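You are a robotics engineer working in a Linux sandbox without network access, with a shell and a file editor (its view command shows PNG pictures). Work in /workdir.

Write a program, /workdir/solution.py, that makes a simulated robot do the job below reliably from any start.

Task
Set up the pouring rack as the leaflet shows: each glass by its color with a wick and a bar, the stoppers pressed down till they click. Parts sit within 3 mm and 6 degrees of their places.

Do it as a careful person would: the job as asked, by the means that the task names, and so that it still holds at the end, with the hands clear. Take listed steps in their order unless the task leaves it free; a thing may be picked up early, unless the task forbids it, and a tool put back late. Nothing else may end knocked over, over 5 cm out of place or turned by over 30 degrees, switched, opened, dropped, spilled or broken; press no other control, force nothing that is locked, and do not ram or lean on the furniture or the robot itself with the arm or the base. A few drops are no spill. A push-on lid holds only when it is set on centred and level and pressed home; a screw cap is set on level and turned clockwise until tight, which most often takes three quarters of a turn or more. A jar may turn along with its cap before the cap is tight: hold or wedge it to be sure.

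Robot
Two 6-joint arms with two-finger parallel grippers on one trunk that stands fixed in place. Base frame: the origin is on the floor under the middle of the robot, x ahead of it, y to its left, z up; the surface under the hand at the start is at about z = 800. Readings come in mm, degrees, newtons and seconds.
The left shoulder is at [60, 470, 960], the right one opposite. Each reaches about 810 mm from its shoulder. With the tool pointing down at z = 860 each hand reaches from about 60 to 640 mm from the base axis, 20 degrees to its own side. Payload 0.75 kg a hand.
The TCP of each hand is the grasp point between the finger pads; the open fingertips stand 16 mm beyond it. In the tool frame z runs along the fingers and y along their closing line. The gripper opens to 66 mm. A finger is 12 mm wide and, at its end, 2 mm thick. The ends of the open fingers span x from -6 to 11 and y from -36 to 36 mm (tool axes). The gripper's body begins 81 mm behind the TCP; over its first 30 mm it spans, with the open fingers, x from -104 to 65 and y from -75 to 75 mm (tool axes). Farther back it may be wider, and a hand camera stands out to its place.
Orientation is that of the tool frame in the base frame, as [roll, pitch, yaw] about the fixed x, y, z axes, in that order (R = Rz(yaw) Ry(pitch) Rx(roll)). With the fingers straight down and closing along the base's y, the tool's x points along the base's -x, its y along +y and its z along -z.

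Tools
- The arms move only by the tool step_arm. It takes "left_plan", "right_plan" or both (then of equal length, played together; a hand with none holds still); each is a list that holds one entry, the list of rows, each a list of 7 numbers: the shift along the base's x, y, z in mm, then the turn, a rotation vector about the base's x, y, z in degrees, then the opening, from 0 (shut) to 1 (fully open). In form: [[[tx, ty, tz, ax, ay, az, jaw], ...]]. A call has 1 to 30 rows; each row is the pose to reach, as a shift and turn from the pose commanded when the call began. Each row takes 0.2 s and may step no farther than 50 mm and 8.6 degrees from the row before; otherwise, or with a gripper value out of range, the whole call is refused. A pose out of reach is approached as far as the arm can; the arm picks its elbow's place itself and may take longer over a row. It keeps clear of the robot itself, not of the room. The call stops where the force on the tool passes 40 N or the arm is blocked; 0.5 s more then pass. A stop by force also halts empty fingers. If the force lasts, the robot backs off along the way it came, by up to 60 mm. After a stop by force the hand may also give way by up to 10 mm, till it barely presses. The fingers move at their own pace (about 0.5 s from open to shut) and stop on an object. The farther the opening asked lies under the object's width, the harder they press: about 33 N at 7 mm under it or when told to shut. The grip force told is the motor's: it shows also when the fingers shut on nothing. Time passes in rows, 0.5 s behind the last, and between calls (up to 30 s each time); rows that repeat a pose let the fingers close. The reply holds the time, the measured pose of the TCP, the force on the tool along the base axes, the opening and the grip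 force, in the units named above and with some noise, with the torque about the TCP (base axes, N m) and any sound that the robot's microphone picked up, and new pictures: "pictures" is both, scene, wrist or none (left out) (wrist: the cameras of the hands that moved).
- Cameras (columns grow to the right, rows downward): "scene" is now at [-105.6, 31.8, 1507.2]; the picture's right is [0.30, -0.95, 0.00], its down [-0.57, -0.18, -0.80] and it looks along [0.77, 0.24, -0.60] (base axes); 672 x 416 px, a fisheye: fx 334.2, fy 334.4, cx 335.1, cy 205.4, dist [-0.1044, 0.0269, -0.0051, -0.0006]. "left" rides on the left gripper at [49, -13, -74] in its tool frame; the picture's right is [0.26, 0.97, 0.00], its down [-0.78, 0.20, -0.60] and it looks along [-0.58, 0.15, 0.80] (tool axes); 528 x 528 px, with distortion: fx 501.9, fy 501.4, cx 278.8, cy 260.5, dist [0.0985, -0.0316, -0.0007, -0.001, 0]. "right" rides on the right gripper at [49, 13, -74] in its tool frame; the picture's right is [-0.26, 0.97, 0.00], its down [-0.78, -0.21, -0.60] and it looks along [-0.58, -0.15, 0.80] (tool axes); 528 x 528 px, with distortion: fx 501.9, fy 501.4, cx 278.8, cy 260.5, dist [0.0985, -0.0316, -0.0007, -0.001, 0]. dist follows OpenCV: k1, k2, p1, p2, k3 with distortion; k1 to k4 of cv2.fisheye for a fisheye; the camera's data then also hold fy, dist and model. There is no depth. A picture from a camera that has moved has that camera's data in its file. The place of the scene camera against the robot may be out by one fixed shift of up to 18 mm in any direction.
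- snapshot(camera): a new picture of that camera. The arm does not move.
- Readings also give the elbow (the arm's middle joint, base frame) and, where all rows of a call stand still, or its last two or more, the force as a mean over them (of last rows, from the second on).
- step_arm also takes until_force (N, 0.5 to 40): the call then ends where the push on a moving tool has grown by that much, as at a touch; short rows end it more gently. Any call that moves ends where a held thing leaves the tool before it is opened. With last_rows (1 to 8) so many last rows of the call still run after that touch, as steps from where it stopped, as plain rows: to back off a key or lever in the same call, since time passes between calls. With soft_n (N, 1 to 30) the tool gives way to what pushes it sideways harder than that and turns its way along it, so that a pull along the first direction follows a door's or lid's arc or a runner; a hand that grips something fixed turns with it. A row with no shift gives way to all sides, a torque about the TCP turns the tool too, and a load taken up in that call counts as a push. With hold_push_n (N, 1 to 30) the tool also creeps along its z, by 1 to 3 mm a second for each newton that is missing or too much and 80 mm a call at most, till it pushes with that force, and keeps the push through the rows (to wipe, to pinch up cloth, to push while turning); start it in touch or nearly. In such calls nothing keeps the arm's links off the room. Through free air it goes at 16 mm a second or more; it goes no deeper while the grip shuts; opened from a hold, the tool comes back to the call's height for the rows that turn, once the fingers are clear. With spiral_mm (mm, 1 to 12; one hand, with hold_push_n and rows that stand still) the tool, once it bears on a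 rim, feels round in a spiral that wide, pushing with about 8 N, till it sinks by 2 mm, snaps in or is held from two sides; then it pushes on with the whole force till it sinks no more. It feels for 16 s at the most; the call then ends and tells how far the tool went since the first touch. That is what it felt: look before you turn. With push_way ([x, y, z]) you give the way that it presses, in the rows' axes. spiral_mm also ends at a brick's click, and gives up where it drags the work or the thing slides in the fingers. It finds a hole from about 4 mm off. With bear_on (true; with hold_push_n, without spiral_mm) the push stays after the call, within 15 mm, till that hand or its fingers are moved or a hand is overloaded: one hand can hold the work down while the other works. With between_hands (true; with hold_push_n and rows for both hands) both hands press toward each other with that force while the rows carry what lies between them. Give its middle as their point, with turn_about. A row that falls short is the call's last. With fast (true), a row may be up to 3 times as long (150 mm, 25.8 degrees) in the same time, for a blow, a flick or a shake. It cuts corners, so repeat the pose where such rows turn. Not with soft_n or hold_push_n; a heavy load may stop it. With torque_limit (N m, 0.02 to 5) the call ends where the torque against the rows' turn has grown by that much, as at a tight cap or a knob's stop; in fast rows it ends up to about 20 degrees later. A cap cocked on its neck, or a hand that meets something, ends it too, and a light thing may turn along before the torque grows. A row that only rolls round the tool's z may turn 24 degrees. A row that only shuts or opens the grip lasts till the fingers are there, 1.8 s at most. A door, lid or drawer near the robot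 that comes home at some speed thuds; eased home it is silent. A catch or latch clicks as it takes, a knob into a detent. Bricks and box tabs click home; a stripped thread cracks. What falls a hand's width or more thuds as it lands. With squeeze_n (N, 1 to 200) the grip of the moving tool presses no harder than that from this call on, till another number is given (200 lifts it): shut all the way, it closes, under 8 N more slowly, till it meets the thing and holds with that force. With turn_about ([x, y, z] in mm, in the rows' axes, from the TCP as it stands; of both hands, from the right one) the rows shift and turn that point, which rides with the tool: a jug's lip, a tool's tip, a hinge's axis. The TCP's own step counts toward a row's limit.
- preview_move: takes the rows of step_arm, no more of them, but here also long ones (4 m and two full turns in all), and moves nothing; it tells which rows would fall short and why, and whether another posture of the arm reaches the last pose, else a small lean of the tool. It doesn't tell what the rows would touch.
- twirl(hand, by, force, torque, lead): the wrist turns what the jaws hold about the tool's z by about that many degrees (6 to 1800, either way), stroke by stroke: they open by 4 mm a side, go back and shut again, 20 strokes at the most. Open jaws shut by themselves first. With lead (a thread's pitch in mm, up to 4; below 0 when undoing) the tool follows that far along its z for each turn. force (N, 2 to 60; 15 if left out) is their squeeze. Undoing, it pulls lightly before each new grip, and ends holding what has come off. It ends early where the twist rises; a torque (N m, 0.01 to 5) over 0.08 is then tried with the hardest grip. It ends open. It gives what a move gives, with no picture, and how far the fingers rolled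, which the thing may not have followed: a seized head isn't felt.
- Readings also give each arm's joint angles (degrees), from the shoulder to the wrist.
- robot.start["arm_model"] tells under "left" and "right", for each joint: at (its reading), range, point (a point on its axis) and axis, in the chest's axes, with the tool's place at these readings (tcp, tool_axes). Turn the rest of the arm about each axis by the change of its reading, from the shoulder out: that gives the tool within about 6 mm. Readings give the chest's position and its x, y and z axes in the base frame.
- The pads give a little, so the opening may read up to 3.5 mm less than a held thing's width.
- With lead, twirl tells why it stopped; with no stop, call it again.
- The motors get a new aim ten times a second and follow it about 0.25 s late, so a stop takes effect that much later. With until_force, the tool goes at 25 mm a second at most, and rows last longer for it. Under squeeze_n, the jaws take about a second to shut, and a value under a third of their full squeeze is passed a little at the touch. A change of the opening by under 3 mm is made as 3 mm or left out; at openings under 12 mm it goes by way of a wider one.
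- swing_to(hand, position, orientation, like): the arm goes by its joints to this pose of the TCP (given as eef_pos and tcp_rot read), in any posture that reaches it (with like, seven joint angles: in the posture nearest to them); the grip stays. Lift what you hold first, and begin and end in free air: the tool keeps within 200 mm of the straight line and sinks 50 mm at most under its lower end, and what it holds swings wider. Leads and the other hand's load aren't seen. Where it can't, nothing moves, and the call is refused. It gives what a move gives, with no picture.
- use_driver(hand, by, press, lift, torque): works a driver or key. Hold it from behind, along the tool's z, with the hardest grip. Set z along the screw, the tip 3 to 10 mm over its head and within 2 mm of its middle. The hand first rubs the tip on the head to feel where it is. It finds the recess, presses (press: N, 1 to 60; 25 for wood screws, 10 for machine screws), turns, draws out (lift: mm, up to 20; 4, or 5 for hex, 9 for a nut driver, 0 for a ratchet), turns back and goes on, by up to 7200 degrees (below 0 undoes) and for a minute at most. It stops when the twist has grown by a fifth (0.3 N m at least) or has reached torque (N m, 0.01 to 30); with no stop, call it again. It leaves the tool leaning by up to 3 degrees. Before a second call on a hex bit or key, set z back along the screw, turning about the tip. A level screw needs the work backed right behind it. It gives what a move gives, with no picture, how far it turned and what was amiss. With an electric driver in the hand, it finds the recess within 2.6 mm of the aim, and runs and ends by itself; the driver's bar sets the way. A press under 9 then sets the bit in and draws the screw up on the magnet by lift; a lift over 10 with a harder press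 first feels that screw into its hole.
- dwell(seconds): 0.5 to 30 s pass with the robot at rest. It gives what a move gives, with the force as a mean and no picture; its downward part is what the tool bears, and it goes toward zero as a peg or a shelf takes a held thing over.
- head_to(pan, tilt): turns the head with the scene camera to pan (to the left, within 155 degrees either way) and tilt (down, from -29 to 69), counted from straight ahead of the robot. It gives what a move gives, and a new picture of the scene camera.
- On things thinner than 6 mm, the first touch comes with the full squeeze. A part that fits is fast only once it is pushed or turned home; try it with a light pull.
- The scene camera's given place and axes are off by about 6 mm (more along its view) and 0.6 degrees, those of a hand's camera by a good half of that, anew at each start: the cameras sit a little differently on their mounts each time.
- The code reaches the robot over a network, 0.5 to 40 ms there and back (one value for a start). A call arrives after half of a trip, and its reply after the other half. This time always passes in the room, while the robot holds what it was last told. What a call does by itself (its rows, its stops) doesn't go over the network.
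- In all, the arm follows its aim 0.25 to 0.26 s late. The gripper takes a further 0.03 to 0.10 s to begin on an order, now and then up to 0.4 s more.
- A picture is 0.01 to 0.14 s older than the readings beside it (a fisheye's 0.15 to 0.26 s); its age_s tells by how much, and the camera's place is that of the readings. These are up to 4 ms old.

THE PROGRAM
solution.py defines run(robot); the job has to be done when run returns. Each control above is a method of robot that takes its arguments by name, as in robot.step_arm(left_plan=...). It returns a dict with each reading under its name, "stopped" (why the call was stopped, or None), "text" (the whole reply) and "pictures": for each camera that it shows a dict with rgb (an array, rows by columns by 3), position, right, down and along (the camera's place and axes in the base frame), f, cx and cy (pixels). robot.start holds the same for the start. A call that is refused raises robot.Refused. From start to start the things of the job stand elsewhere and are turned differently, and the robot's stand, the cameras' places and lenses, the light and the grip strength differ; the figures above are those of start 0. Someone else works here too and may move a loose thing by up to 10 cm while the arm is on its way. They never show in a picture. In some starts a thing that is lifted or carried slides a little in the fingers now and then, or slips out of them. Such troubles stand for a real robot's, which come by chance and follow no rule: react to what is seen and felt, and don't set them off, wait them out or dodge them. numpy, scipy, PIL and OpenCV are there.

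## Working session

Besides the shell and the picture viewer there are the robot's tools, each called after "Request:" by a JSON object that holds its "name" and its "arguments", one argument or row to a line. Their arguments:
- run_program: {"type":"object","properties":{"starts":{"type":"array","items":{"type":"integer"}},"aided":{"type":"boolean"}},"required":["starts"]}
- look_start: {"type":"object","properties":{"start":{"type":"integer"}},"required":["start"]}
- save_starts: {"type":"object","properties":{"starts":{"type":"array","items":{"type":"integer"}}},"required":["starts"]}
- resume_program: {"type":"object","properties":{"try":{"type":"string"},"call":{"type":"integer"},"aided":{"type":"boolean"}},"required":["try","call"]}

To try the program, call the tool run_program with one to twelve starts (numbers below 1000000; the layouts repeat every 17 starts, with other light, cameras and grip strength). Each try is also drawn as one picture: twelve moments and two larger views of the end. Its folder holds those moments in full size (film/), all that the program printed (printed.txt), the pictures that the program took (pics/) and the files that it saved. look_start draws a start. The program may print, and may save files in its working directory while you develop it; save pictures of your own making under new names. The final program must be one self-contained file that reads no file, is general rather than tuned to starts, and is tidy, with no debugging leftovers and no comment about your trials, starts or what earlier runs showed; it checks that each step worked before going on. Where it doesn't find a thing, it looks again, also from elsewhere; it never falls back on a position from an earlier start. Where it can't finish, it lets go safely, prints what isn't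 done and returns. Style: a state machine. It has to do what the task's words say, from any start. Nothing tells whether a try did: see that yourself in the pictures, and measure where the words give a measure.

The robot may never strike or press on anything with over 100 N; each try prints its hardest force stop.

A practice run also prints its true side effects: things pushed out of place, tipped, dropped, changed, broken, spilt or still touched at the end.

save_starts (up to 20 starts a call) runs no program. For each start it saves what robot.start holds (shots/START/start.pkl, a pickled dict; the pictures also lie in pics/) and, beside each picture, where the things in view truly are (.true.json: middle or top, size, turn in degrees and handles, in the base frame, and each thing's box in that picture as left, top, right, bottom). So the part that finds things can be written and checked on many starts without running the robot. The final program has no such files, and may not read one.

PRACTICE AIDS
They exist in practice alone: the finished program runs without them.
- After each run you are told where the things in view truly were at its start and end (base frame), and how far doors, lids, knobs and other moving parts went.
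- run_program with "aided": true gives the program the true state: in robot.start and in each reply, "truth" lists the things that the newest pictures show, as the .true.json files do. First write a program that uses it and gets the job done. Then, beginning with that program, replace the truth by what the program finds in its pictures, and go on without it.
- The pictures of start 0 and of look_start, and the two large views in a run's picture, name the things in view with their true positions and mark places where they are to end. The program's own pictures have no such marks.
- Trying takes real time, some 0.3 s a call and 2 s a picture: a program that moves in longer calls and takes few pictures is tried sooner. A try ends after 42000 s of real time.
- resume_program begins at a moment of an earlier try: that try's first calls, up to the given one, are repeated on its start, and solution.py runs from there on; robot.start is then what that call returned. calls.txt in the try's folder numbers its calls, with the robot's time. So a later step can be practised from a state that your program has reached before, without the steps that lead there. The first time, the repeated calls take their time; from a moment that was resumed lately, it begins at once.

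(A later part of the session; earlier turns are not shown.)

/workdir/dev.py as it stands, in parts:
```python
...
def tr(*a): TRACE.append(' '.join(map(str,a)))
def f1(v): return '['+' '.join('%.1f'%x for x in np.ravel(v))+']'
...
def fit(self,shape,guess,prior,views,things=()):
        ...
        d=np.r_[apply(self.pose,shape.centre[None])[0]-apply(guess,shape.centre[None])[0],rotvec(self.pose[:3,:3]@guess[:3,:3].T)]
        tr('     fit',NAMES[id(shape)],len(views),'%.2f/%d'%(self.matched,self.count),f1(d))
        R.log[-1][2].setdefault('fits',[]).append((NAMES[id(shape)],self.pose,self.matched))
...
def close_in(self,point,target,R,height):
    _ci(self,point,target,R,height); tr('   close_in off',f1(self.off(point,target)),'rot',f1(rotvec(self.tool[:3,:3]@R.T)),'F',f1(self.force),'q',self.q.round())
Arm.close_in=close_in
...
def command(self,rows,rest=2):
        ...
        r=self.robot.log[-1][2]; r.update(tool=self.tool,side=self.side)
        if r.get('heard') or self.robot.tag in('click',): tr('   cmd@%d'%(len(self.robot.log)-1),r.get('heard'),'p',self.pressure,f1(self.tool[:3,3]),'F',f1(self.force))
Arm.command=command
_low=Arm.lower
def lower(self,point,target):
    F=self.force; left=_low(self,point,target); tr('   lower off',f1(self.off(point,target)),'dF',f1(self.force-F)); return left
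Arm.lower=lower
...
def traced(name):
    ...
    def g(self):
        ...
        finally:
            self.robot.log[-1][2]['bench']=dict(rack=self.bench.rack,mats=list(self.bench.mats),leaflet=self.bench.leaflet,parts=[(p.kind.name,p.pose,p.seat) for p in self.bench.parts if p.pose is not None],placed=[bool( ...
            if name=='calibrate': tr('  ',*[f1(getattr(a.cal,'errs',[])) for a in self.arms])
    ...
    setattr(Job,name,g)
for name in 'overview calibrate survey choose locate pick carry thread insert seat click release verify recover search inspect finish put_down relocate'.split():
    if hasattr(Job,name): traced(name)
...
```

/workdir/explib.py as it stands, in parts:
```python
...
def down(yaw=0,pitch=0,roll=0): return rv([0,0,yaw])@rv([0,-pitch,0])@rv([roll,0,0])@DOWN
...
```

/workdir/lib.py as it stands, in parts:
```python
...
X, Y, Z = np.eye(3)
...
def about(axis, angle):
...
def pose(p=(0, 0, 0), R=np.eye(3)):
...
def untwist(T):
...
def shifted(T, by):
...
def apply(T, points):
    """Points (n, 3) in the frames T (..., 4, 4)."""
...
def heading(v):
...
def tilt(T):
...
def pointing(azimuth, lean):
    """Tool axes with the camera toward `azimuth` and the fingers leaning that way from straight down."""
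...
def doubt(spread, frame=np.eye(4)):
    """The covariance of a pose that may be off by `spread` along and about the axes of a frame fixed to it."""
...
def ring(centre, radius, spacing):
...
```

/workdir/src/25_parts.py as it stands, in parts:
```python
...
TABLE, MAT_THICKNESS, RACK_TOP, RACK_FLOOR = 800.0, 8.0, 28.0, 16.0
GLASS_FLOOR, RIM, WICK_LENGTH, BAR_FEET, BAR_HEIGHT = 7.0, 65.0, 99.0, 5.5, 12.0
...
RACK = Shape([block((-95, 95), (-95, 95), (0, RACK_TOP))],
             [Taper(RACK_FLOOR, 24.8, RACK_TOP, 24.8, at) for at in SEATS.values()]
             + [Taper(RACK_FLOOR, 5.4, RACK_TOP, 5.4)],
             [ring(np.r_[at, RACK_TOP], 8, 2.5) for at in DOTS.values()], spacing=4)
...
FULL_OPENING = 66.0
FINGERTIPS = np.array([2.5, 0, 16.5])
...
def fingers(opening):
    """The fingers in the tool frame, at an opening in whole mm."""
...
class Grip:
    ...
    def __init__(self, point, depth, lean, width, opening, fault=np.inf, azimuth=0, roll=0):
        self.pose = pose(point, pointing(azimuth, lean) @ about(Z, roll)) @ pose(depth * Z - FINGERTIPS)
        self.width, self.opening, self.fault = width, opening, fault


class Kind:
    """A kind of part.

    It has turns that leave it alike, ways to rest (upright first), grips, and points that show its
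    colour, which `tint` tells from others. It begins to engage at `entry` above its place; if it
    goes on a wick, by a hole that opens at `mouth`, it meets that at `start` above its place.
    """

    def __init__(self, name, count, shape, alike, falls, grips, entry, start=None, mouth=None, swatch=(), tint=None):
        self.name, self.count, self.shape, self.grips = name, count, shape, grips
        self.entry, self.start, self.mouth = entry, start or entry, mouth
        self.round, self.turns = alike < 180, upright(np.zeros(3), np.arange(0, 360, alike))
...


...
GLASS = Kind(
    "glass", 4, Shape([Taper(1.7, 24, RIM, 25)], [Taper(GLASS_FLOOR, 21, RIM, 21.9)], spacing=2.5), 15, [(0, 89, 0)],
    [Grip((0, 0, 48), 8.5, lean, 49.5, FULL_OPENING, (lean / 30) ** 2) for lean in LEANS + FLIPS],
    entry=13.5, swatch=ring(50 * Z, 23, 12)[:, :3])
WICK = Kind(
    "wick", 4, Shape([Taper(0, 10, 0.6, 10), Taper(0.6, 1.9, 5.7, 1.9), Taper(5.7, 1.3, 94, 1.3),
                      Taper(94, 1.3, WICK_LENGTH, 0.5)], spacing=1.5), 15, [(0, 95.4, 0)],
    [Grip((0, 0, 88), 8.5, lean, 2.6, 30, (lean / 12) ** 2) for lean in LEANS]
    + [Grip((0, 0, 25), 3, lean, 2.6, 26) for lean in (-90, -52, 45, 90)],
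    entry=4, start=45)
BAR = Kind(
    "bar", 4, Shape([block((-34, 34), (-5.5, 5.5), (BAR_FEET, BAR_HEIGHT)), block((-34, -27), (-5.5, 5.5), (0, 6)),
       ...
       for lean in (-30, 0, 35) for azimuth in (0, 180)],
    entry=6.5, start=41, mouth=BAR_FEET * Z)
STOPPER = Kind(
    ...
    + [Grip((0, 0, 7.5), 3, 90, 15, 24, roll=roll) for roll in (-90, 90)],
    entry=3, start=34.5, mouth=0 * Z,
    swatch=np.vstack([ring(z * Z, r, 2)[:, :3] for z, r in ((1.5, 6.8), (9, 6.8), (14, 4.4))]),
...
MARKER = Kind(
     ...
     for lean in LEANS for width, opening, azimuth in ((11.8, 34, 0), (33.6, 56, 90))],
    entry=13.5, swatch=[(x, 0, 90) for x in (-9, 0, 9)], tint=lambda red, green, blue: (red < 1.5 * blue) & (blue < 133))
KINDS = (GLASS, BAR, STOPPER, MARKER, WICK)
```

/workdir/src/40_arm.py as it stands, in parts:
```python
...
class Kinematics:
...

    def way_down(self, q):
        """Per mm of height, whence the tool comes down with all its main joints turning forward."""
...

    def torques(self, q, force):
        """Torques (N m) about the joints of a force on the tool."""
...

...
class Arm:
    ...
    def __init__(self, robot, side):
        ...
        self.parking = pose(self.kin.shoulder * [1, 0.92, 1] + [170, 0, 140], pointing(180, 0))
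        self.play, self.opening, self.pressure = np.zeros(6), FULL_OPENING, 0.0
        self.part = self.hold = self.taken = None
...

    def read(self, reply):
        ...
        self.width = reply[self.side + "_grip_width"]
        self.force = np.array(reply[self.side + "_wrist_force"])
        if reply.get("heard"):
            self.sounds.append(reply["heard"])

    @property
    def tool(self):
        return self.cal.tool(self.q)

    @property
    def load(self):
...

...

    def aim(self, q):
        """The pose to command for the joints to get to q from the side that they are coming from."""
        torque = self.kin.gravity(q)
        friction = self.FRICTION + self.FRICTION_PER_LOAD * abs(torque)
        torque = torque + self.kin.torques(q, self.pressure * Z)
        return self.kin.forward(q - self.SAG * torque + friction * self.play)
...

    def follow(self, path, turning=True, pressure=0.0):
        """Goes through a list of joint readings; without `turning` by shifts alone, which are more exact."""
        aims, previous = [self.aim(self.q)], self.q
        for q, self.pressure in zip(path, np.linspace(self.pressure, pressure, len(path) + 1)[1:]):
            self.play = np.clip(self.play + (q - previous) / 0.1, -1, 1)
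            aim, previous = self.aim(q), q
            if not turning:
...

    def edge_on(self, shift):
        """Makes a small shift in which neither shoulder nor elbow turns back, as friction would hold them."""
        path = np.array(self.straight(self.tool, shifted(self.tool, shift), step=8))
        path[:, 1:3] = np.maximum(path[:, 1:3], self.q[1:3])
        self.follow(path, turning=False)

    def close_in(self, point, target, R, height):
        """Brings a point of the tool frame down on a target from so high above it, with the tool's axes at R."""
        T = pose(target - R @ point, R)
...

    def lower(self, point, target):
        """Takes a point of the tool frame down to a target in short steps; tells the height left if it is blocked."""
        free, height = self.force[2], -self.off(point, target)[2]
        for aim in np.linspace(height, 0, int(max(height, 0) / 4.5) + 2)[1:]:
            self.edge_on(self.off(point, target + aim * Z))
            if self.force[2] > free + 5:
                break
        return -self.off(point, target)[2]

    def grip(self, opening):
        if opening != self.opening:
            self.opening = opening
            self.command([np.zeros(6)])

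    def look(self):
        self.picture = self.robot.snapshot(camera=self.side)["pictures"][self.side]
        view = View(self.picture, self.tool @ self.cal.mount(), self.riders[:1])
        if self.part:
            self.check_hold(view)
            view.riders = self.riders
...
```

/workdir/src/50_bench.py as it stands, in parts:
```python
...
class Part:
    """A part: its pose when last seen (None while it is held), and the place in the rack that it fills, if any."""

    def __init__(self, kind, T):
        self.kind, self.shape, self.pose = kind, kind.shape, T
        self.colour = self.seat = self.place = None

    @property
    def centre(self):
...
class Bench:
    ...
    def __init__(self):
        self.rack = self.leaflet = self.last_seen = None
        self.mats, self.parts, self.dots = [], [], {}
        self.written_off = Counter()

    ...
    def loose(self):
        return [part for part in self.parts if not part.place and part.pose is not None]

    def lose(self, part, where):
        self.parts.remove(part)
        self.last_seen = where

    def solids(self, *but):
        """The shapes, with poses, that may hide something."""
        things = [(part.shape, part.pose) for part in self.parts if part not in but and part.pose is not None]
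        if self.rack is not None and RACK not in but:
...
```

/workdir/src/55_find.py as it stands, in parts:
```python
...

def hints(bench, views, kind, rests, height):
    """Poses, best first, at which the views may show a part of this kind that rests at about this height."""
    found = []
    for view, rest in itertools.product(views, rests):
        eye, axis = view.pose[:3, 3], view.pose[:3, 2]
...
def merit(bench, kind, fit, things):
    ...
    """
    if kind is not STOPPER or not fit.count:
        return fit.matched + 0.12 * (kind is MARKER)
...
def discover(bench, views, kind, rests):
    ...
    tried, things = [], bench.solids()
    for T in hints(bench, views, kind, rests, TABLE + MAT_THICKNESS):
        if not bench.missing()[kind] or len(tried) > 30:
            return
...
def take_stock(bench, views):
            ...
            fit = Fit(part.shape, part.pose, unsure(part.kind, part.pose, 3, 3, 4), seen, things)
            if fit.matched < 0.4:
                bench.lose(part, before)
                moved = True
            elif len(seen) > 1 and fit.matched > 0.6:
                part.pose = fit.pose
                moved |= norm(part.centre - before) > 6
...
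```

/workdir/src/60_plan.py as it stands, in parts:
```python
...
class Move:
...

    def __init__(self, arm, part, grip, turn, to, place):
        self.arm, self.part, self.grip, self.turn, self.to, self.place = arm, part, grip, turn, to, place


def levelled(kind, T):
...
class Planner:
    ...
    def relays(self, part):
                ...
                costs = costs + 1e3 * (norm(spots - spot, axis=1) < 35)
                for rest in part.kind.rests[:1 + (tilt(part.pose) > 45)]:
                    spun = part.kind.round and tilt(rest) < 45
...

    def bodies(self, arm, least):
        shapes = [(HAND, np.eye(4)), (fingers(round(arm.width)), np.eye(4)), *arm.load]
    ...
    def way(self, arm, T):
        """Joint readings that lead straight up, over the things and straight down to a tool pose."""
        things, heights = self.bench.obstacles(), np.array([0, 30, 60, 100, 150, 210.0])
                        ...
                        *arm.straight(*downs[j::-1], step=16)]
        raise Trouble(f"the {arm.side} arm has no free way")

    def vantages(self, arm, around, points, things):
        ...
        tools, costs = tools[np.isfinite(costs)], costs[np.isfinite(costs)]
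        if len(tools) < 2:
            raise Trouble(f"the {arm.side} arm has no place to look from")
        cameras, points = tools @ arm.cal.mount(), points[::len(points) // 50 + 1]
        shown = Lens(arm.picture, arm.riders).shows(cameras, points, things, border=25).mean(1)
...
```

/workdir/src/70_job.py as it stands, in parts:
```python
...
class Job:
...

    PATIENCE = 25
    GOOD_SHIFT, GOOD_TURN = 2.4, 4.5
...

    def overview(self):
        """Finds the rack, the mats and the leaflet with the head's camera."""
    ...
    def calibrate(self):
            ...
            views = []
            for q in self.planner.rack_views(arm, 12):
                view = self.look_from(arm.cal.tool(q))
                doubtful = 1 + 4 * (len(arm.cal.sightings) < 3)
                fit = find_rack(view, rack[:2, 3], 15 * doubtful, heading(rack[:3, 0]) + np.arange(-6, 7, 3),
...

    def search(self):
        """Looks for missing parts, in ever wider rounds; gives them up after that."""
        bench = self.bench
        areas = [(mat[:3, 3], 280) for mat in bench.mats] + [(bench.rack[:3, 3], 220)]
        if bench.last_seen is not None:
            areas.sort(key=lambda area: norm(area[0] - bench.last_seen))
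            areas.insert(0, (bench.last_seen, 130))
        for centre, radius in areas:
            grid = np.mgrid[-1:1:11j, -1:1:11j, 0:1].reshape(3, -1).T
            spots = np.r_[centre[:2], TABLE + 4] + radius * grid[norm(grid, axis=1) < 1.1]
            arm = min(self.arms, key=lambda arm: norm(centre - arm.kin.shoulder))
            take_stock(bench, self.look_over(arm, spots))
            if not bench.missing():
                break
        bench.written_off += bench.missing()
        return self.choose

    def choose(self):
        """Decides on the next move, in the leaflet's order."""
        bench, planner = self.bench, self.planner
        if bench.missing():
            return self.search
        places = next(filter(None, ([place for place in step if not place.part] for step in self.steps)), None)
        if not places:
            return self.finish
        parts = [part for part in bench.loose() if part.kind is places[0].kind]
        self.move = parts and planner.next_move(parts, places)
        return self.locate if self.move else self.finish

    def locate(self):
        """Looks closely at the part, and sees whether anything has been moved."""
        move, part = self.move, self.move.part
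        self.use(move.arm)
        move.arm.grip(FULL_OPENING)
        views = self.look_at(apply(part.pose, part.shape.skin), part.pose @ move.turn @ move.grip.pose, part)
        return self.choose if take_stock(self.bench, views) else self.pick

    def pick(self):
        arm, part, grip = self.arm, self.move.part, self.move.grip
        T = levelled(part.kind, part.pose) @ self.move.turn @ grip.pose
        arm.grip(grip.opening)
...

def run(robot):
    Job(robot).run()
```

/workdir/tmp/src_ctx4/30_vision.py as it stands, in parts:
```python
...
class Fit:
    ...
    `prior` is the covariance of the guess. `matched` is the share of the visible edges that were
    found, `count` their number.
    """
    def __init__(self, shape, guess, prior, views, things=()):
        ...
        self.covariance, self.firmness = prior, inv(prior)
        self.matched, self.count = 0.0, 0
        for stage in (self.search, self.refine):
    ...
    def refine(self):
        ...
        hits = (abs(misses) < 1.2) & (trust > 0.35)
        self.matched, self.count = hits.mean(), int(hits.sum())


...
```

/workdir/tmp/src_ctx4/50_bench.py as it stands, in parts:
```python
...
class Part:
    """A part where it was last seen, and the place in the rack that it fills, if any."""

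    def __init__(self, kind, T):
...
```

```bash
cd /workdir && export OMP_NUM_THREADS=1 OPENBLAS_NUM_THREADS=1
python3 - <<'E'
from sub import *
between('40_arm.py','    def way_down(self, q):','    def torques(','''    def sinking(self, q):
        """Per mm that the wrist sinks, how it moves outward by the elbow alone and by the shoulder alone."""
        axes, elbow, wrist, _ = self.frames(q)
        ways = [np.cross(axes[..., 1, :], wrist - pivot) for pivot in (elbow, self.shoulder)]
        return [way / -way[..., 2:] * [1, 1, 0] for way in ways]

    def way_down(self, q):
        """Per mm of height, whence the tool comes down with all its main joints turning forward."""
        return Z - np.mean(self.sinking(q), 0) - 0.12 * about(Z, q[..., 0])[..., 1]

''')
sub('40_arm.py',
('self.play, self.opening, self.pressure = np.zeros(6), FULL_OPENING, 0.0','self.play, self.opening = np.zeros(6), FULL_OPENING'),
('''        self.force = np.array(reply[self.side + "_wrist_force"])
''','''        self.force = reply.get(self.side + "_mean force", reply[self.side + "_wrist_force"])[2]
'''),
('''    def aim(self, q):
        """The pose to command for the joints to get to q from the side that they are coming from."""''',
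'''    def aim(self, q, push=0.0):
        """The pose to command for the joints to get to q from the side that they come from, and to push down there."""'''),
('self.kin.torques(q, self.pressure * Z)','self.kin.torques(q, push * Z)'),
('def follow(self, path, turning=True, pressure=0.0):','def follow(self, path, turning=True, push=0.0):'),
('''        for q, self.pressure in zip(path, np.linspace(self.pressure, pressure, len(path) + 1)[1:]):''','''        for done, q in enumerate(path, 1):'''),
('aim, previous = self.aim(q), q','aim, previous = self.aim(q, push * done / len(path)), q'))
between('40_arm.py','    def edge_on(self, shift):','    def close_in(','''    def edge_on(self, shift):
        """Makes as much of a small shift as takes neither shoulder nor elbow back, where friction would hold them."""
        out, sink = about(Z, self.q[0])[:, 0], max(-shift[2], 0)
        allowed = np.clip(shift @ out, *(sink * way @ out for way in self.kin.sinking(self.q)))
        shift = np.r_[shift[:2], -sink] + (allowed - shift @ out) * out
        self.follow(self.straight(self.tool, shifted(self.tool, shift), step=8), turning=False)

''')
between('40_arm.py','    def lower(self, point, target):','    def grip(','''    def lower(self, point, target):
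        """Takes a point of the tool frame down to a target in short steps, or till it touches something."""
        free, height = self.force, -self.off(point, target)[2]
        for aim in np.linspace(height, 0, int(max(height, 0) / 4.5) + 2)[1:]:
            self.edge_on(self.off(point, target + aim * Z))
            if self.force > free + 4:
                break

    def press(self, most, free, done):
        """Pushes down ever harder till done() or so many N above the reading `free`, and lets up again."""
        for _ in range(most // 2):
            if done() or self.force > free + most:
                break
            self.follow([self.q] * 2, push=4)
        for _ in range(3):
            if self.force > free + 3:
                self.follow([self.q] * 2, push=free - self.force)

''')
sub('30_vision.py',('''    found, `count` their number.''','''    found, `worst` that share in the view where it is least.'''),
('self.matched, self.count = 0.0, 0','self.matched = self.worst = 0.0'),
('''        self.matched, self.count = hits.mean(), int(hits.sum())
''','''        by_view = np.split(hits, np.cumsum([len(edges) for edges in self.edges]))
        self.matched, self.worst = hits.mean(), min(some.mean() for some in by_view if len(some) > 4)
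'''))
sub('25_parts.py',
('''    colour, which `tint` tells from others. It begins to engage at `entry` above its place; if it
    goes on a wick, by a hole that opens at `mouth`, it meets that at `start` above its place.
''','''    colour, which `tint` tells from others. It comes into the rack from `start` above its place,
    where it may be off by `leeway`, and engages at `entry`. `mouth` is its hole for a wick.
'''),
('''grips, entry, start=None, mouth=None, swatch=(), tint=None):''','''grips, start, entry, leeway,
                 mouth=None, swatch=(), tint=None):'''),
('self.entry, self.start, self.mouth = entry, start or entry, mouth','self.start, self.entry, self.leeway, self.mouth = start, entry, leeway, mouth'),
('    entry=13.5, swatch=ring','    start=14, entry=14, leeway=1.5, swatch=ring'),
('    entry=4, start=45)','    start=45, entry=4, leeway=1.5)'),
('entry=6.5, start=41, mouth','start=41, entry=6.5, leeway=2, mouth'),
('entry=3, start=34.5, mouth','start=34.5, entry=3, leeway=1.6, mouth'),
('    entry=13.5, swatch=[(x, 0, 90) for x in (-9, 0, 9)], tint','    start=14, entry=14, leeway=1.1,\n    swatch=[(x, 0, 90) for x in (-9, 0, 9)], tint'))
sub('50_bench.py',
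('''    """A part: its pose when last seen (None while it is held), and the place in the rack that it fills, if any."""
''','''    """A part where it was last seen, and the place in the rack that it fills, if any."""
'''),
('''        self.colour = self.seat = self.place = None
''','''        self.colour = self.seat = self.place = None
        self.held = False
'''),
('if not part.place and part.pose is not None]','if not part.place and not part.held]'),
('if part not in but and part.pose is not None]','if part not in but and not part.held]'),
('''    def lose(self, part, where):
        self.parts.remove(part)
        self.last_seen = where
''','''    def lose(self, part):
        self.parts.remove(part)
        self.lost.append(part)

    def on_rack(self, part):
        return self.level(apply(part.pose, part.shape.skin)).max() == TABLE + RACK_TOP
'''),
('''        self.rack = self.leaflet = self.last_seen = None
        self.mats, self.parts, self.dots = [], [], {}
''','''        self.rack = self.leaflet = None
        self.mats, self.parts, self.lost, self.dots = [], [], [], {}
'''),
('''    @property
    def glass(self):
        """The lowest place of its seat."""
        return self.below.glass if self.below else self
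''','''    def under(self, kind):
        """The place of that kind in its seat, at or below it."""
        return self if self.kind is kind else self.below.under(kind)
'''))
sub('55_find.py',
('if kind is not STOPPER or not fit.count:','if kind is not STOPPER or not fit.matched:'),
('''    for T in hints(bench, views, kind, rests, TABLE + MAT_THICKNESS):
''','''    for T in [part.pose for part in bench.lost if part.kind is kind] + hints(bench, views, kind, rests):
'''),
('''def hints(bench, views, kind, rests, height):
    """Poses, best first, at which the views may show a part of this kind that rests at about this height."""
    found = []
''','''def hints(bench, views, kind, rests):
    """Poses, best first, at which the views may show a part of this kind on the table, a mat or the rack."""
    found, height = [], TABLE + MAT_THICKNESS
'''),
('''            if fit.matched < 0.4:
                bench.lose(part, before)
                moved = True
            elif len(seen) > 1 and fit.matched > 0.6:
''','''            if fit.worst < 0.3:
                bench.lose(part)
                moved = True
            elif len(seen) > 1 and fit.matched > 0.55:
'''))
sub('60_plan.py',
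('''        """Joint readings that lead straight up, over the things and straight down to a tool pose."""''','''        """Joint readings that lead straight up, over the things and straight down to a tool pose; or None."""'''),
('''        raise Trouble(f"the {arm.side} arm has no free way")
''',''),
('''                for rest in part.kind.rests[:1 + (tilt(part.pose) > 45)]:''','''                for rest in part.kind.rests[:1 + (tilt(part.pose) > 25)]:'''),
('''    def bodies(self, arm, least):''','''    def like_turn(self, move, T):
        """Of the poses like T, the best one at which to set down the part as it is held; or None."""
        costs = self.rate(move.arm, move.part, T, inv(move.arm.hold)[None], move.grip.opening)[:, 0]
        return T @ move.part.kind.turns[costs.argmin()] if np.isfinite(costs.min()) else None

    def bodies(self, arm, least):'''))
between('70_job.py','    PATIENCE = 25','    def overview(self):','''    PATIENCE = 30
    GOOD_SHIFT, GOOD_TURN = 2.4, 4.5

    def __init__(self, robot):
        self.robot = robot
        self.arms = [Arm(robot, side) for side in ("left", "right")]
        self.bench, self.steps = Bench(), leaflet_steps()
        self.planner = Planner(self.bench, self.arms)
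        self.arm = self.move = self.failed = None
        self.troubles = 0

    def run(self):
        state = self.overview
        while state:
            try:
                state = state()
            except Trouble as trouble:
                print(f"{state.__name__}: {trouble}")
                self.failed, self.troubles = state, self.troubles + 1
                state = self.recover if self.troubles < self.PATIENCE + 5 and state != self.finish else None
        undone = [str(place) for step in self.steps for place in step if not place.part]
        print("Not done: " + ", ".join(undone) if undone else "The rack is set up.")

    # ---- moving and looking

    def travel(self, T):
        if not (way := self.planner.way(self.arm, T)):
            raise Trouble(f"the {self.arm.side} arm has no free way")
        self.arm.follow(way)

    def use(self, arm):
        """Parks the arm that was at work, unless it goes on."""
        if self.arm and self.arm is not arm:
            self.travel(self.arm.parking)
        self.arm = arm

    def looks_from(self, tools):
        """The views from those of some tool poses that there is a way to."""
        for T in tools:
            if way := self.planner.way(self.arm, T):
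                self.arm.follow(way)
                yield self.arm.look()

    def look_at(self, points, around, *but):
        """Two close views of some points, from above the tool pose `around`."""
        views = list(self.looks_from(self.planner.vantages(self.arm, around, points, self.bench.solids(*but))))
        if len(views) < 2:
            raise Trouble(f"the {self.arm.side} arm has no place to look from")
        return views

    def look_over(self, arm, spots):
        self.use(arm)
        arm.grip(FULL_OPENING)
        return list(self.looks_from(self.planner.tour(arm, spots)))

    def refit(self, part, views, shift, lean):
        """Looks for a part of the rack near where it was last seen."""
        fit = Fit(part.shape, part.pose, unsure(part.kind, part.pose, shift, lean, 4), views, self.bench.solids(part))
        if fit.matched > 0.45:
            part.pose = fit.pose
        return fit.matched > 0.45

    def steer(self, point, target, leeway):
        """Brings a point of the held part down on a target, and checks by a look that it is there."""
        arm, move = self.arm, self.move
        self.travel(pose(target + 30 * Z, move.to[:3, :3]) @ pose(-point) @ inv(arm.hold))
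        for _ in range(5):
            hold = arm.hold
            arm.close_in(arm.held(point), target, (move.to @ inv(hold))[:3, :3], 18)
            arm.look()
            if norm(untwist(inv(hold) @ arm.hold)) > 4:
                raise Trouble(f"the {arm.part} has slid in the fingers")
            if norm(arm.off(arm.held(point), target)[:2]) < leeway:
                return
        raise Trouble(f"the {arm.part} does not come over its place")

    # ---- states

''')
sub('70_job.py',('''            for q in self.planner.rack_views(arm, 12):
                view = self.look_from(arm.cal.tool(q))
''','''            for view in self.looks_from(map(arm.cal.tool, self.planner.rack_views(arm, 12))):
'''))
between('70_job.py','    def search(self):','def run(robot):','''    def search(self):
        """Looks for missing parts, in ever wider rounds; gives them up after that."""
        bench = self.bench
        areas = [(mat[:3, 3], 280) for mat in bench.mats] + [(bench.rack[:3, 3], 220)]
        if bench.lost:
            areas.sort(key=lambda area: norm(area[0] - bench.lost[-1].centre))
        for centre, radius in [(part.centre, 130) for part in bench.lost] + areas:
            grid = np.mgrid[-1:1:11j, -1:1:11j, 0:1].reshape(3, -1).T
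            spots = np.r_[centre[:2], TABLE + 4] + radius * grid[norm(grid, axis=1) < 1.1]
            arm = min(self.arms, key=lambda arm: norm(centre - arm.kin.shoulder))
            take_stock(bench, self.look_over(arm, spots))
            if not bench.missing():
                break
        bench.written_off += bench.missing()
        return self.choose

    def choose(self):
        """Decides on the next move, in the leaflet's order. What lies amiss on the rack comes first."""
        bench, planner, self.move = self.bench, self.planner, None
        if bench.missing():
            return self.search
        bench.lost.clear()
        places = next(filter(None, ([place for place in step if not place.part] for step in self.steps)), None)
        if not places:
            return self.finish
        parts = [part for part in bench.loose() if part.kind is places[0].kind]
        for part in sorted(filter(bench.on_rack, bench.loose()), key=lambda part: -part.centre[2]):
            self.move = self.move or (part in parts and planner.next_move([part], places)) or planner.aside(part)
        if parts and not self.move:
            self.move = planner.next_move(parts, places)
        return self.locate if self.move else self.finish

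    def locate(self):
        """Looks closely at the part, and sees whether anything has been moved."""
        move, part = self.move, self.move.part
        self.use(move.arm)
        move.arm.grip(FULL_OPENING)
        views = self.look_at(apply(part.pose, part.shape.skin), part.pose @ move.turn @ move.grip.pose, part)
        return self.choose if take_stock(self.bench, views) else self.pick

    def pick(self):
        """Takes a last look at the part, grips it, lifts it and checks that it is in the fingers."""
        arm, part, grip, things = self.arm, self.move.part, self.move.grip, self.bench.solids(self.move.part)
        T = levelled(part.kind, part.pose) @ self.move.turn @ grip.pose
        arm.grip(grip.opening)
        self.travel(shifted(T, 40 * Z))
        if views := showing([arm.look()], part.shape, part.pose, things, 0.3):
            fit = Fit(part.shape, part.pose, unsure(part.kind, part.pose, 1.5, 1, 2), views, things)
            if fit.matched < 0.4 or norm((fit.pose - part.pose)[:2, 3]) > 4:
                self.bench.lose(part)
                return self.choose
        arm.close_in(FINGERTIPS, apply(T, FINGERTIPS[None])[0], T[:3, :3], 18)
        arm.grip(0)
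        if not grip.fits(arm.width):
            raise Trouble(f"the fingers shut to {arm.width} mm on the {part}")
        arm.part, part.held = part, True
        arm.hold = arm.taken = inv(grip.pose)
        arm.sounds.clear()
        arm.rise(50 if self.bench.on_rack(part) else 35)
        arm.look()
        return self.carry

    def carry(self):
        """Takes the part to above its place, and measures that anew by the rack or by the seat's glass."""
        arm, move, bench = self.arm, self.move, self.bench
        kind, place = arm.part.kind, move.place
        if (T := self.planner.like_turn(move, move.to)) is None:
            return self.put_down
        move.to = T
        if not place:
            return self.insert
        around = shifted(T @ inv(arm.hold), kind.start * Z)
        if place.below:
            glass = place.under(GLASS).part
            points = np.vstack([ring(RIM * Z, 25, 8)[:, :3], np.outer(np.arange(70, 106 if kind is not WICK else 0), Z)])
            views = self.look_at(apply(glass.pose, points), around, glass, place.under(WICK).part)
            if not self.refit(glass, views, 1.5, 0.3):
                raise Trouble(f"the {glass} is not seen in the rack")
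            move.to[:3, 3] = apply(glass.pose, (place.local[2, 3] - RACK_FLOOR) * Z[None])[0]
        else:
            points = ring((RACK_TOP - RACK_FLOOR) * Z, 25 if place.seat else 6, 2)[:, :3]
            views = self.look_at(apply(T, points), around, RACK)
            fit = Fit(RACK, bench.rack, doubt([2, 2, 1, 0.1, 0.1, 0.5]), views, bench.solids(RACK))
            if fit.matched < 0.45:
                raise Trouble("the rack is not seen")
            move.to[:3, 3] = (fit.pose @ place.local)[:3, 3]
        if kind.mouth is None:
            return self.insert
        if not self.refit(place.under(WICK).part, views, 1, 1.5):
            raise Trouble(f"the {place.under(WICK)} is not seen")
        return self.thread

    def thread(self):
        """Sets the hole of a bar or a stopper on the wick's tip and slides it down."""
        arm, move, kind = self.arm, self.move, self.arm.part.kind
        tip = apply(move.place.under(WICK).part.pose, WICK_LENGTH * Z[None])[0]
        self.steer(kind.mouth, tip + 2 * Z, kind.leeway)
        arm.lower(arm.held(kind.mouth), tip - 9 * Z)
        if arm.off(arm.held(kind.mouth), tip)[2] < 5:
            raise Trouble(f"the {arm.part} does not go on the wick")
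        arm.close_in(arm.held(0 * Z), move.to[:3, 3] + kind.entry * Z, (move.to @ inv(arm.hold))[:3, :3], 15)
        return self.seat

    def insert(self):
        """Brings the part to just above where it engages."""
        kind, move = self.arm.part.kind, self.move
        entry, leeway = (kind.entry, kind.leeway) if move.place else (4, 4)
        self.steer(0 * Z, move.to[:3, 3] + entry * Z, leeway)
        return self.seat

    def seat(self):
        """Lowers the part the last of the way; presses it home where it rubs, and a stopper till it clicks."""
        arm, move, free = self.arm, self.move, self.arm.force

        def left():
            return -arm.off(arm.held(0 * Z), move.to[:3, 3])[2]

        arm.lower(arm.held(0 * Z), move.to[:3, 3])
        if move.place and arm.part.kind is STOPPER:
            arm.press(33, free, lambda: "snap" in arm.sounds)
            if "snap" not in arm.sounds:
                raise Trouble("the stopper does not click")
        else:
            arm.press(14 if arm.part.kind in (GLASS, MARKER) else 4, free, lambda: left() < 2)
            if left() > 4:
                raise Trouble(f"the {arm.part} stops {left():.0f} mm above its place")
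        return self.release

    def release(self):
        arm, part = self.arm, self.arm.part
        part.pose, part.held, arm.part = arm.tool @ arm.hold, False, None
        arm.grip(self.move.grip.opening)
        arm.rise(45)
        arm.grip(FULL_OPENING)
        return self.verify if self.move.place else self.choose

    def verify(self):
        """Checks that the part stays in its place, and that a bar is on its wick."""
        move, part, place = self.move, self.move.part, self.move.place
        views = self.look_at(apply(move.to, part.shape.skin), move.to @ inv(self.arm.hold), part)
        part.pose = move.to
        if not self.refit(part, views, 2, 3):
            self.bench.lose(part)
            raise Trouble(f"the {place} is not seen in its place")
        error = untwist(pose(-part.shape.centre) @ inv(move.to) @ part.pose @ pose(part.shape.centre))
        if norm(error[:3]) > self.GOOD_SHIFT or norm(error[3:]) > self.GOOD_TURN:
            raise Trouble(f"the {place} is off by {norm(error[:3]):.1f} mm and {norm(error[3:]):.1f} degrees")
        if part.kind is BAR:
            wick = place.below.part
            if not self.refit(wick, views, 1, 2) or norm((inv(wick.pose) @ part.pose)[:2, 3]) > 3:
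                wick.place = place.below.part = None
                raise Trouble(f"the {place} is not on its wick")
        part.place, place.part = place, part
        return self.choose

    def put_down(self):
        """Finds a free spot for the part in the hand, so that it can be gripped anew."""
        arm, move = self.arm, self.move
        arm.part.pose = arm.tool @ arm.hold
        for T in self.planner.relays(arm.part):
            if (T := self.planner.like_turn(move, T)) is not None:
                move.to, move.place = T, None
                return self.insert
        return self.let_go

    def let_go(self):
        """Lowers the part over the roomiest free spot till it touches, however it is held, and opens the fingers."""
        arm, part = self.arm, self.arm.part
        spots, room = self.bench.free_spots(part)
        spot = spots[np.argmax(np.minimum(room, 90) - abs(norm(spots - arm.kin.shoulder, axis=1) - 450) / 3)]
        T = pose(spot + (2 * part.shape.size + 25) * Z, pointing(heading(arm.kin.shoulder - spot), 0))
        self.travel(T)
        arm.lower(FINGERTIPS, spot + 3 * Z)
        arm.grip(FULL_OPENING)
        return self.recover

    def recover(self):
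        """Backs off, sees whether the part is still in the hand, and decides how to go on."""
        arm, move = self.arm, self.move
        if arm and arm.part and not move.grip.fits(arm.width):
            arm.part.pose = arm.tool @ arm.hold
            self.bench.lose(arm.part)
            arm.part = None
        if arm:
            if move and not arm.part and arm.opening < move.grip.opening:
                arm.grip(move.grip.opening)
            arm.rise(45)
        if arm and arm.part:
            move.attempts += 1
            if move.attempts < 3 and self.troubles < self.PATIENCE:
                arm.look()
                return self.carry
            self.planner.setbacks[move.place, arm, move.grip] += 3
            return self.put_down if move.attempts < 5 else self.let_go
        if self.troubles >= (self.PATIENCE if self.bench.parts else 3):
            return self.finish
        if not self.bench.parts:
            return self.overview
        if move:
            self.planner.setbacks[move.part, arm, move.grip] += 3
        return self.choose

    def finish(self):
        """Takes the hands clear."""
        self.use(None)


''')
sub('60_plan.py',('''arm, part, grip, turn, to, place

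''','''arm, part, grip, turn, to, place
        self.attempts = 0

'''),
('''        if len(tools) < 2:
            raise Trouble(f"the {arm.side} arm has no place to look from")
''','''        if len(tools) < 2:
            return []
'''))
sub('25_parts.py',('''        self.width, self.opening, self.fault = width, opening, fault
''','''        self.width, self.opening, self.fault = width, opening, fault

    def fits(self, reading):
        """Whether the fingers, whose pads give a little, are as far apart as the part is wide."""
        return max(self.width - 5, 0.6) < reading < self.width + 2.5
'''))
sub('/workdir/dev.py',("'%.2f/%d'%(self.matched,self.count)","'%.2f/%.2f'%(self.matched,self.worst)"),
("'F',f1(self.force),'q'","'F',self.force,'q'"),
("if r.get('heard') or self.robot.tag in('click',): tr('   cmd@%d'%(len(self.robot.log)-1),r.get('heard'),'p',self.pressure,f1(self.tool[:3,3]),'F',f1(self.force))","if r.get('heard'): tr('   cmd@%d'%(len(self.robot.log)-1),r.get('heard'),'F',self.force)"),
("left=_low(self,point,target); tr('   lower off',f1(self.off(point,target)),'dF',f1(self.force-F)); return left","_low(self,point,target); tr('   lower off',f1(self.off(point,target)),'dF %.1f'%(self.force-F))"),
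("finish put_down relocate","finish put_down let_go relocate"),
("if p.pose is not None],placed=[bool(p.place) for p in self.bench.parts if p.pose is not None]","if not p.held],placed=[bool(p.place) for p in self.bench.parts if not p.held]"))
E
cat > tmp/cs.sh <<'E'
#!/bin/bash
# compact trace: one line per move
awk '/^locate/{printf "\n%s",$0} /^TROUBLE|^search|^recover|^inspect|^put_down|^let_go/{printf "\n  !! %s",$0} /close_in off/{printf " c%s,%s,%s",$3,$4,$5} /lower off/{printf " L%s,%s,%s/%s",$3,$4,$5,$7} /cmd@/{printf " %s%s",$2,$4} /^verify/{v=1} v&&/     fit/{printf " V%s:%s,%s,%s,%s,%s,%s",$4,$5,$6,$7,$8,$9,$10; v=0}' $1/trace.txt | sed 's/locate//; s/ of the [a-z]* seat//; s/from \[[^]]*\] //; s/tilt [01].0 //; s/[][]//g'; echo
E
python3 build.py rec.py dev.py && python3 -c "import solution" && python3 tmp/sim2.py 016_start21 016_start6
```

```text
016_start21:  gR-30>pi(1,0) gL-15>[430, 50](0,0) gL42>pu(1,1) gL24>ye(0,1) gR24>te(1,0) | wR12>pi(1,0) wL12>[330, 30](0,0) wL24>ye(0,0) wR12>te(0,0) wL24>[330, 30](0,0) wR12>pu(0,0) | bR0>ye(1,1) bR0>pu(1,1) bR0>te(1,1) bR24>pi(1,1) | sR24>pi(1,1) sR12>pu(1,1) sR12>ye(4,1) sR-90>[495, -385](4,1) sR42>te(2,1) | mR0>[418, -122](0,0) | 27s
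016_start6:  gL24>te(0,1) gL42>pu(1,1) gL12>pi(0,1) gL35>ye(0,1) | wL24>te(0,0) wL-30>[430, 90](0,0) wL0>[400, 110](0,0) wR-30>pu(1,0) wL12>pi(0,0) wR24>ye(2,0) | bR24>te(1,1) bR0>ye(1,1) bR12>pu(1,1) bR0>[480, -350](1,1) bR24>pi(1,1) | sR24>ye(1,1) sR24>pi(1,1) sR35>pu(1,1) sR42>te(3,1) | mR0>[422, -66](0,0) | 22s
```

```bash
cd /workdir && wc -l src/*.py && ls runs | tail -20
```

```text
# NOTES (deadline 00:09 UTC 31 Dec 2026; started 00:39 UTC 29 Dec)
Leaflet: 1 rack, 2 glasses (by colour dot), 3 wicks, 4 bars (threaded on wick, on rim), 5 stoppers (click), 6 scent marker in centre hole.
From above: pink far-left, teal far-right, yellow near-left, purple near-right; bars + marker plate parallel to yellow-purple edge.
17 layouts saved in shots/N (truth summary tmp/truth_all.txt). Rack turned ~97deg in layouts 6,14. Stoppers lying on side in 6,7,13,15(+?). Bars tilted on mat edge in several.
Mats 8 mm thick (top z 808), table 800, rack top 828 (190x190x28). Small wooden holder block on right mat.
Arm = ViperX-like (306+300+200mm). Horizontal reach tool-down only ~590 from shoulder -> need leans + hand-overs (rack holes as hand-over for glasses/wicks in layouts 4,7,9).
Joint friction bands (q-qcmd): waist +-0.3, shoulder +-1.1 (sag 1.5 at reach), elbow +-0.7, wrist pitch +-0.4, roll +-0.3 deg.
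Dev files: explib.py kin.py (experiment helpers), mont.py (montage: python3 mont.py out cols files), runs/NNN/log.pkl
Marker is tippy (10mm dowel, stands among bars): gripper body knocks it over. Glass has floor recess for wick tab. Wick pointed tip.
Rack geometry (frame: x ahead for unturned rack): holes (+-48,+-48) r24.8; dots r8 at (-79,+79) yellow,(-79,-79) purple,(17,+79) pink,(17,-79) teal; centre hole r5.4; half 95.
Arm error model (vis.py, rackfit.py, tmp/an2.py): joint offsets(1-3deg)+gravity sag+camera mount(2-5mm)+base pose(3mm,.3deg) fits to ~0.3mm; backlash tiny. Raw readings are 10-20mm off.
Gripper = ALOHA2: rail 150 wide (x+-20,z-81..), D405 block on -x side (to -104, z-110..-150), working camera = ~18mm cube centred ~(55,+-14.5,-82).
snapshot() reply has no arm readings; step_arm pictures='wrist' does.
Aim noise: any commanded rotation scatters wrist joints ~0.5deg (1mm at TCP); pure translations scatter ~0.4mm; zero rows change nothing. Needs ~1s to settle (waist slow). -> fine approach by pure translation + feedback.
Real time ~0.8 x sim time (0.6 s per short call). Use aided=true for experiments (keeps tally clean).
   18 src/00_head.py
   84 src/10_geometry.py
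  123 src/20_shapes.py
  125 src/25_parts.py
  181 src/30_vision.py
  296 src/40_arm.py
  110 src/50_bench.py
  126 src/55_find.py
  194 src/60_plan.py
  341 src/70_job.py
 1598 total
013_start8
014_start10
014_start11
014_start12
014_start13
014_start14
014_start15
014_start16
014_start9
015_start7
016_start13
016_start15
016_start21
016_start6
016_start8
016_start9
017_start0
018_start0
018_start1
018_start2
```

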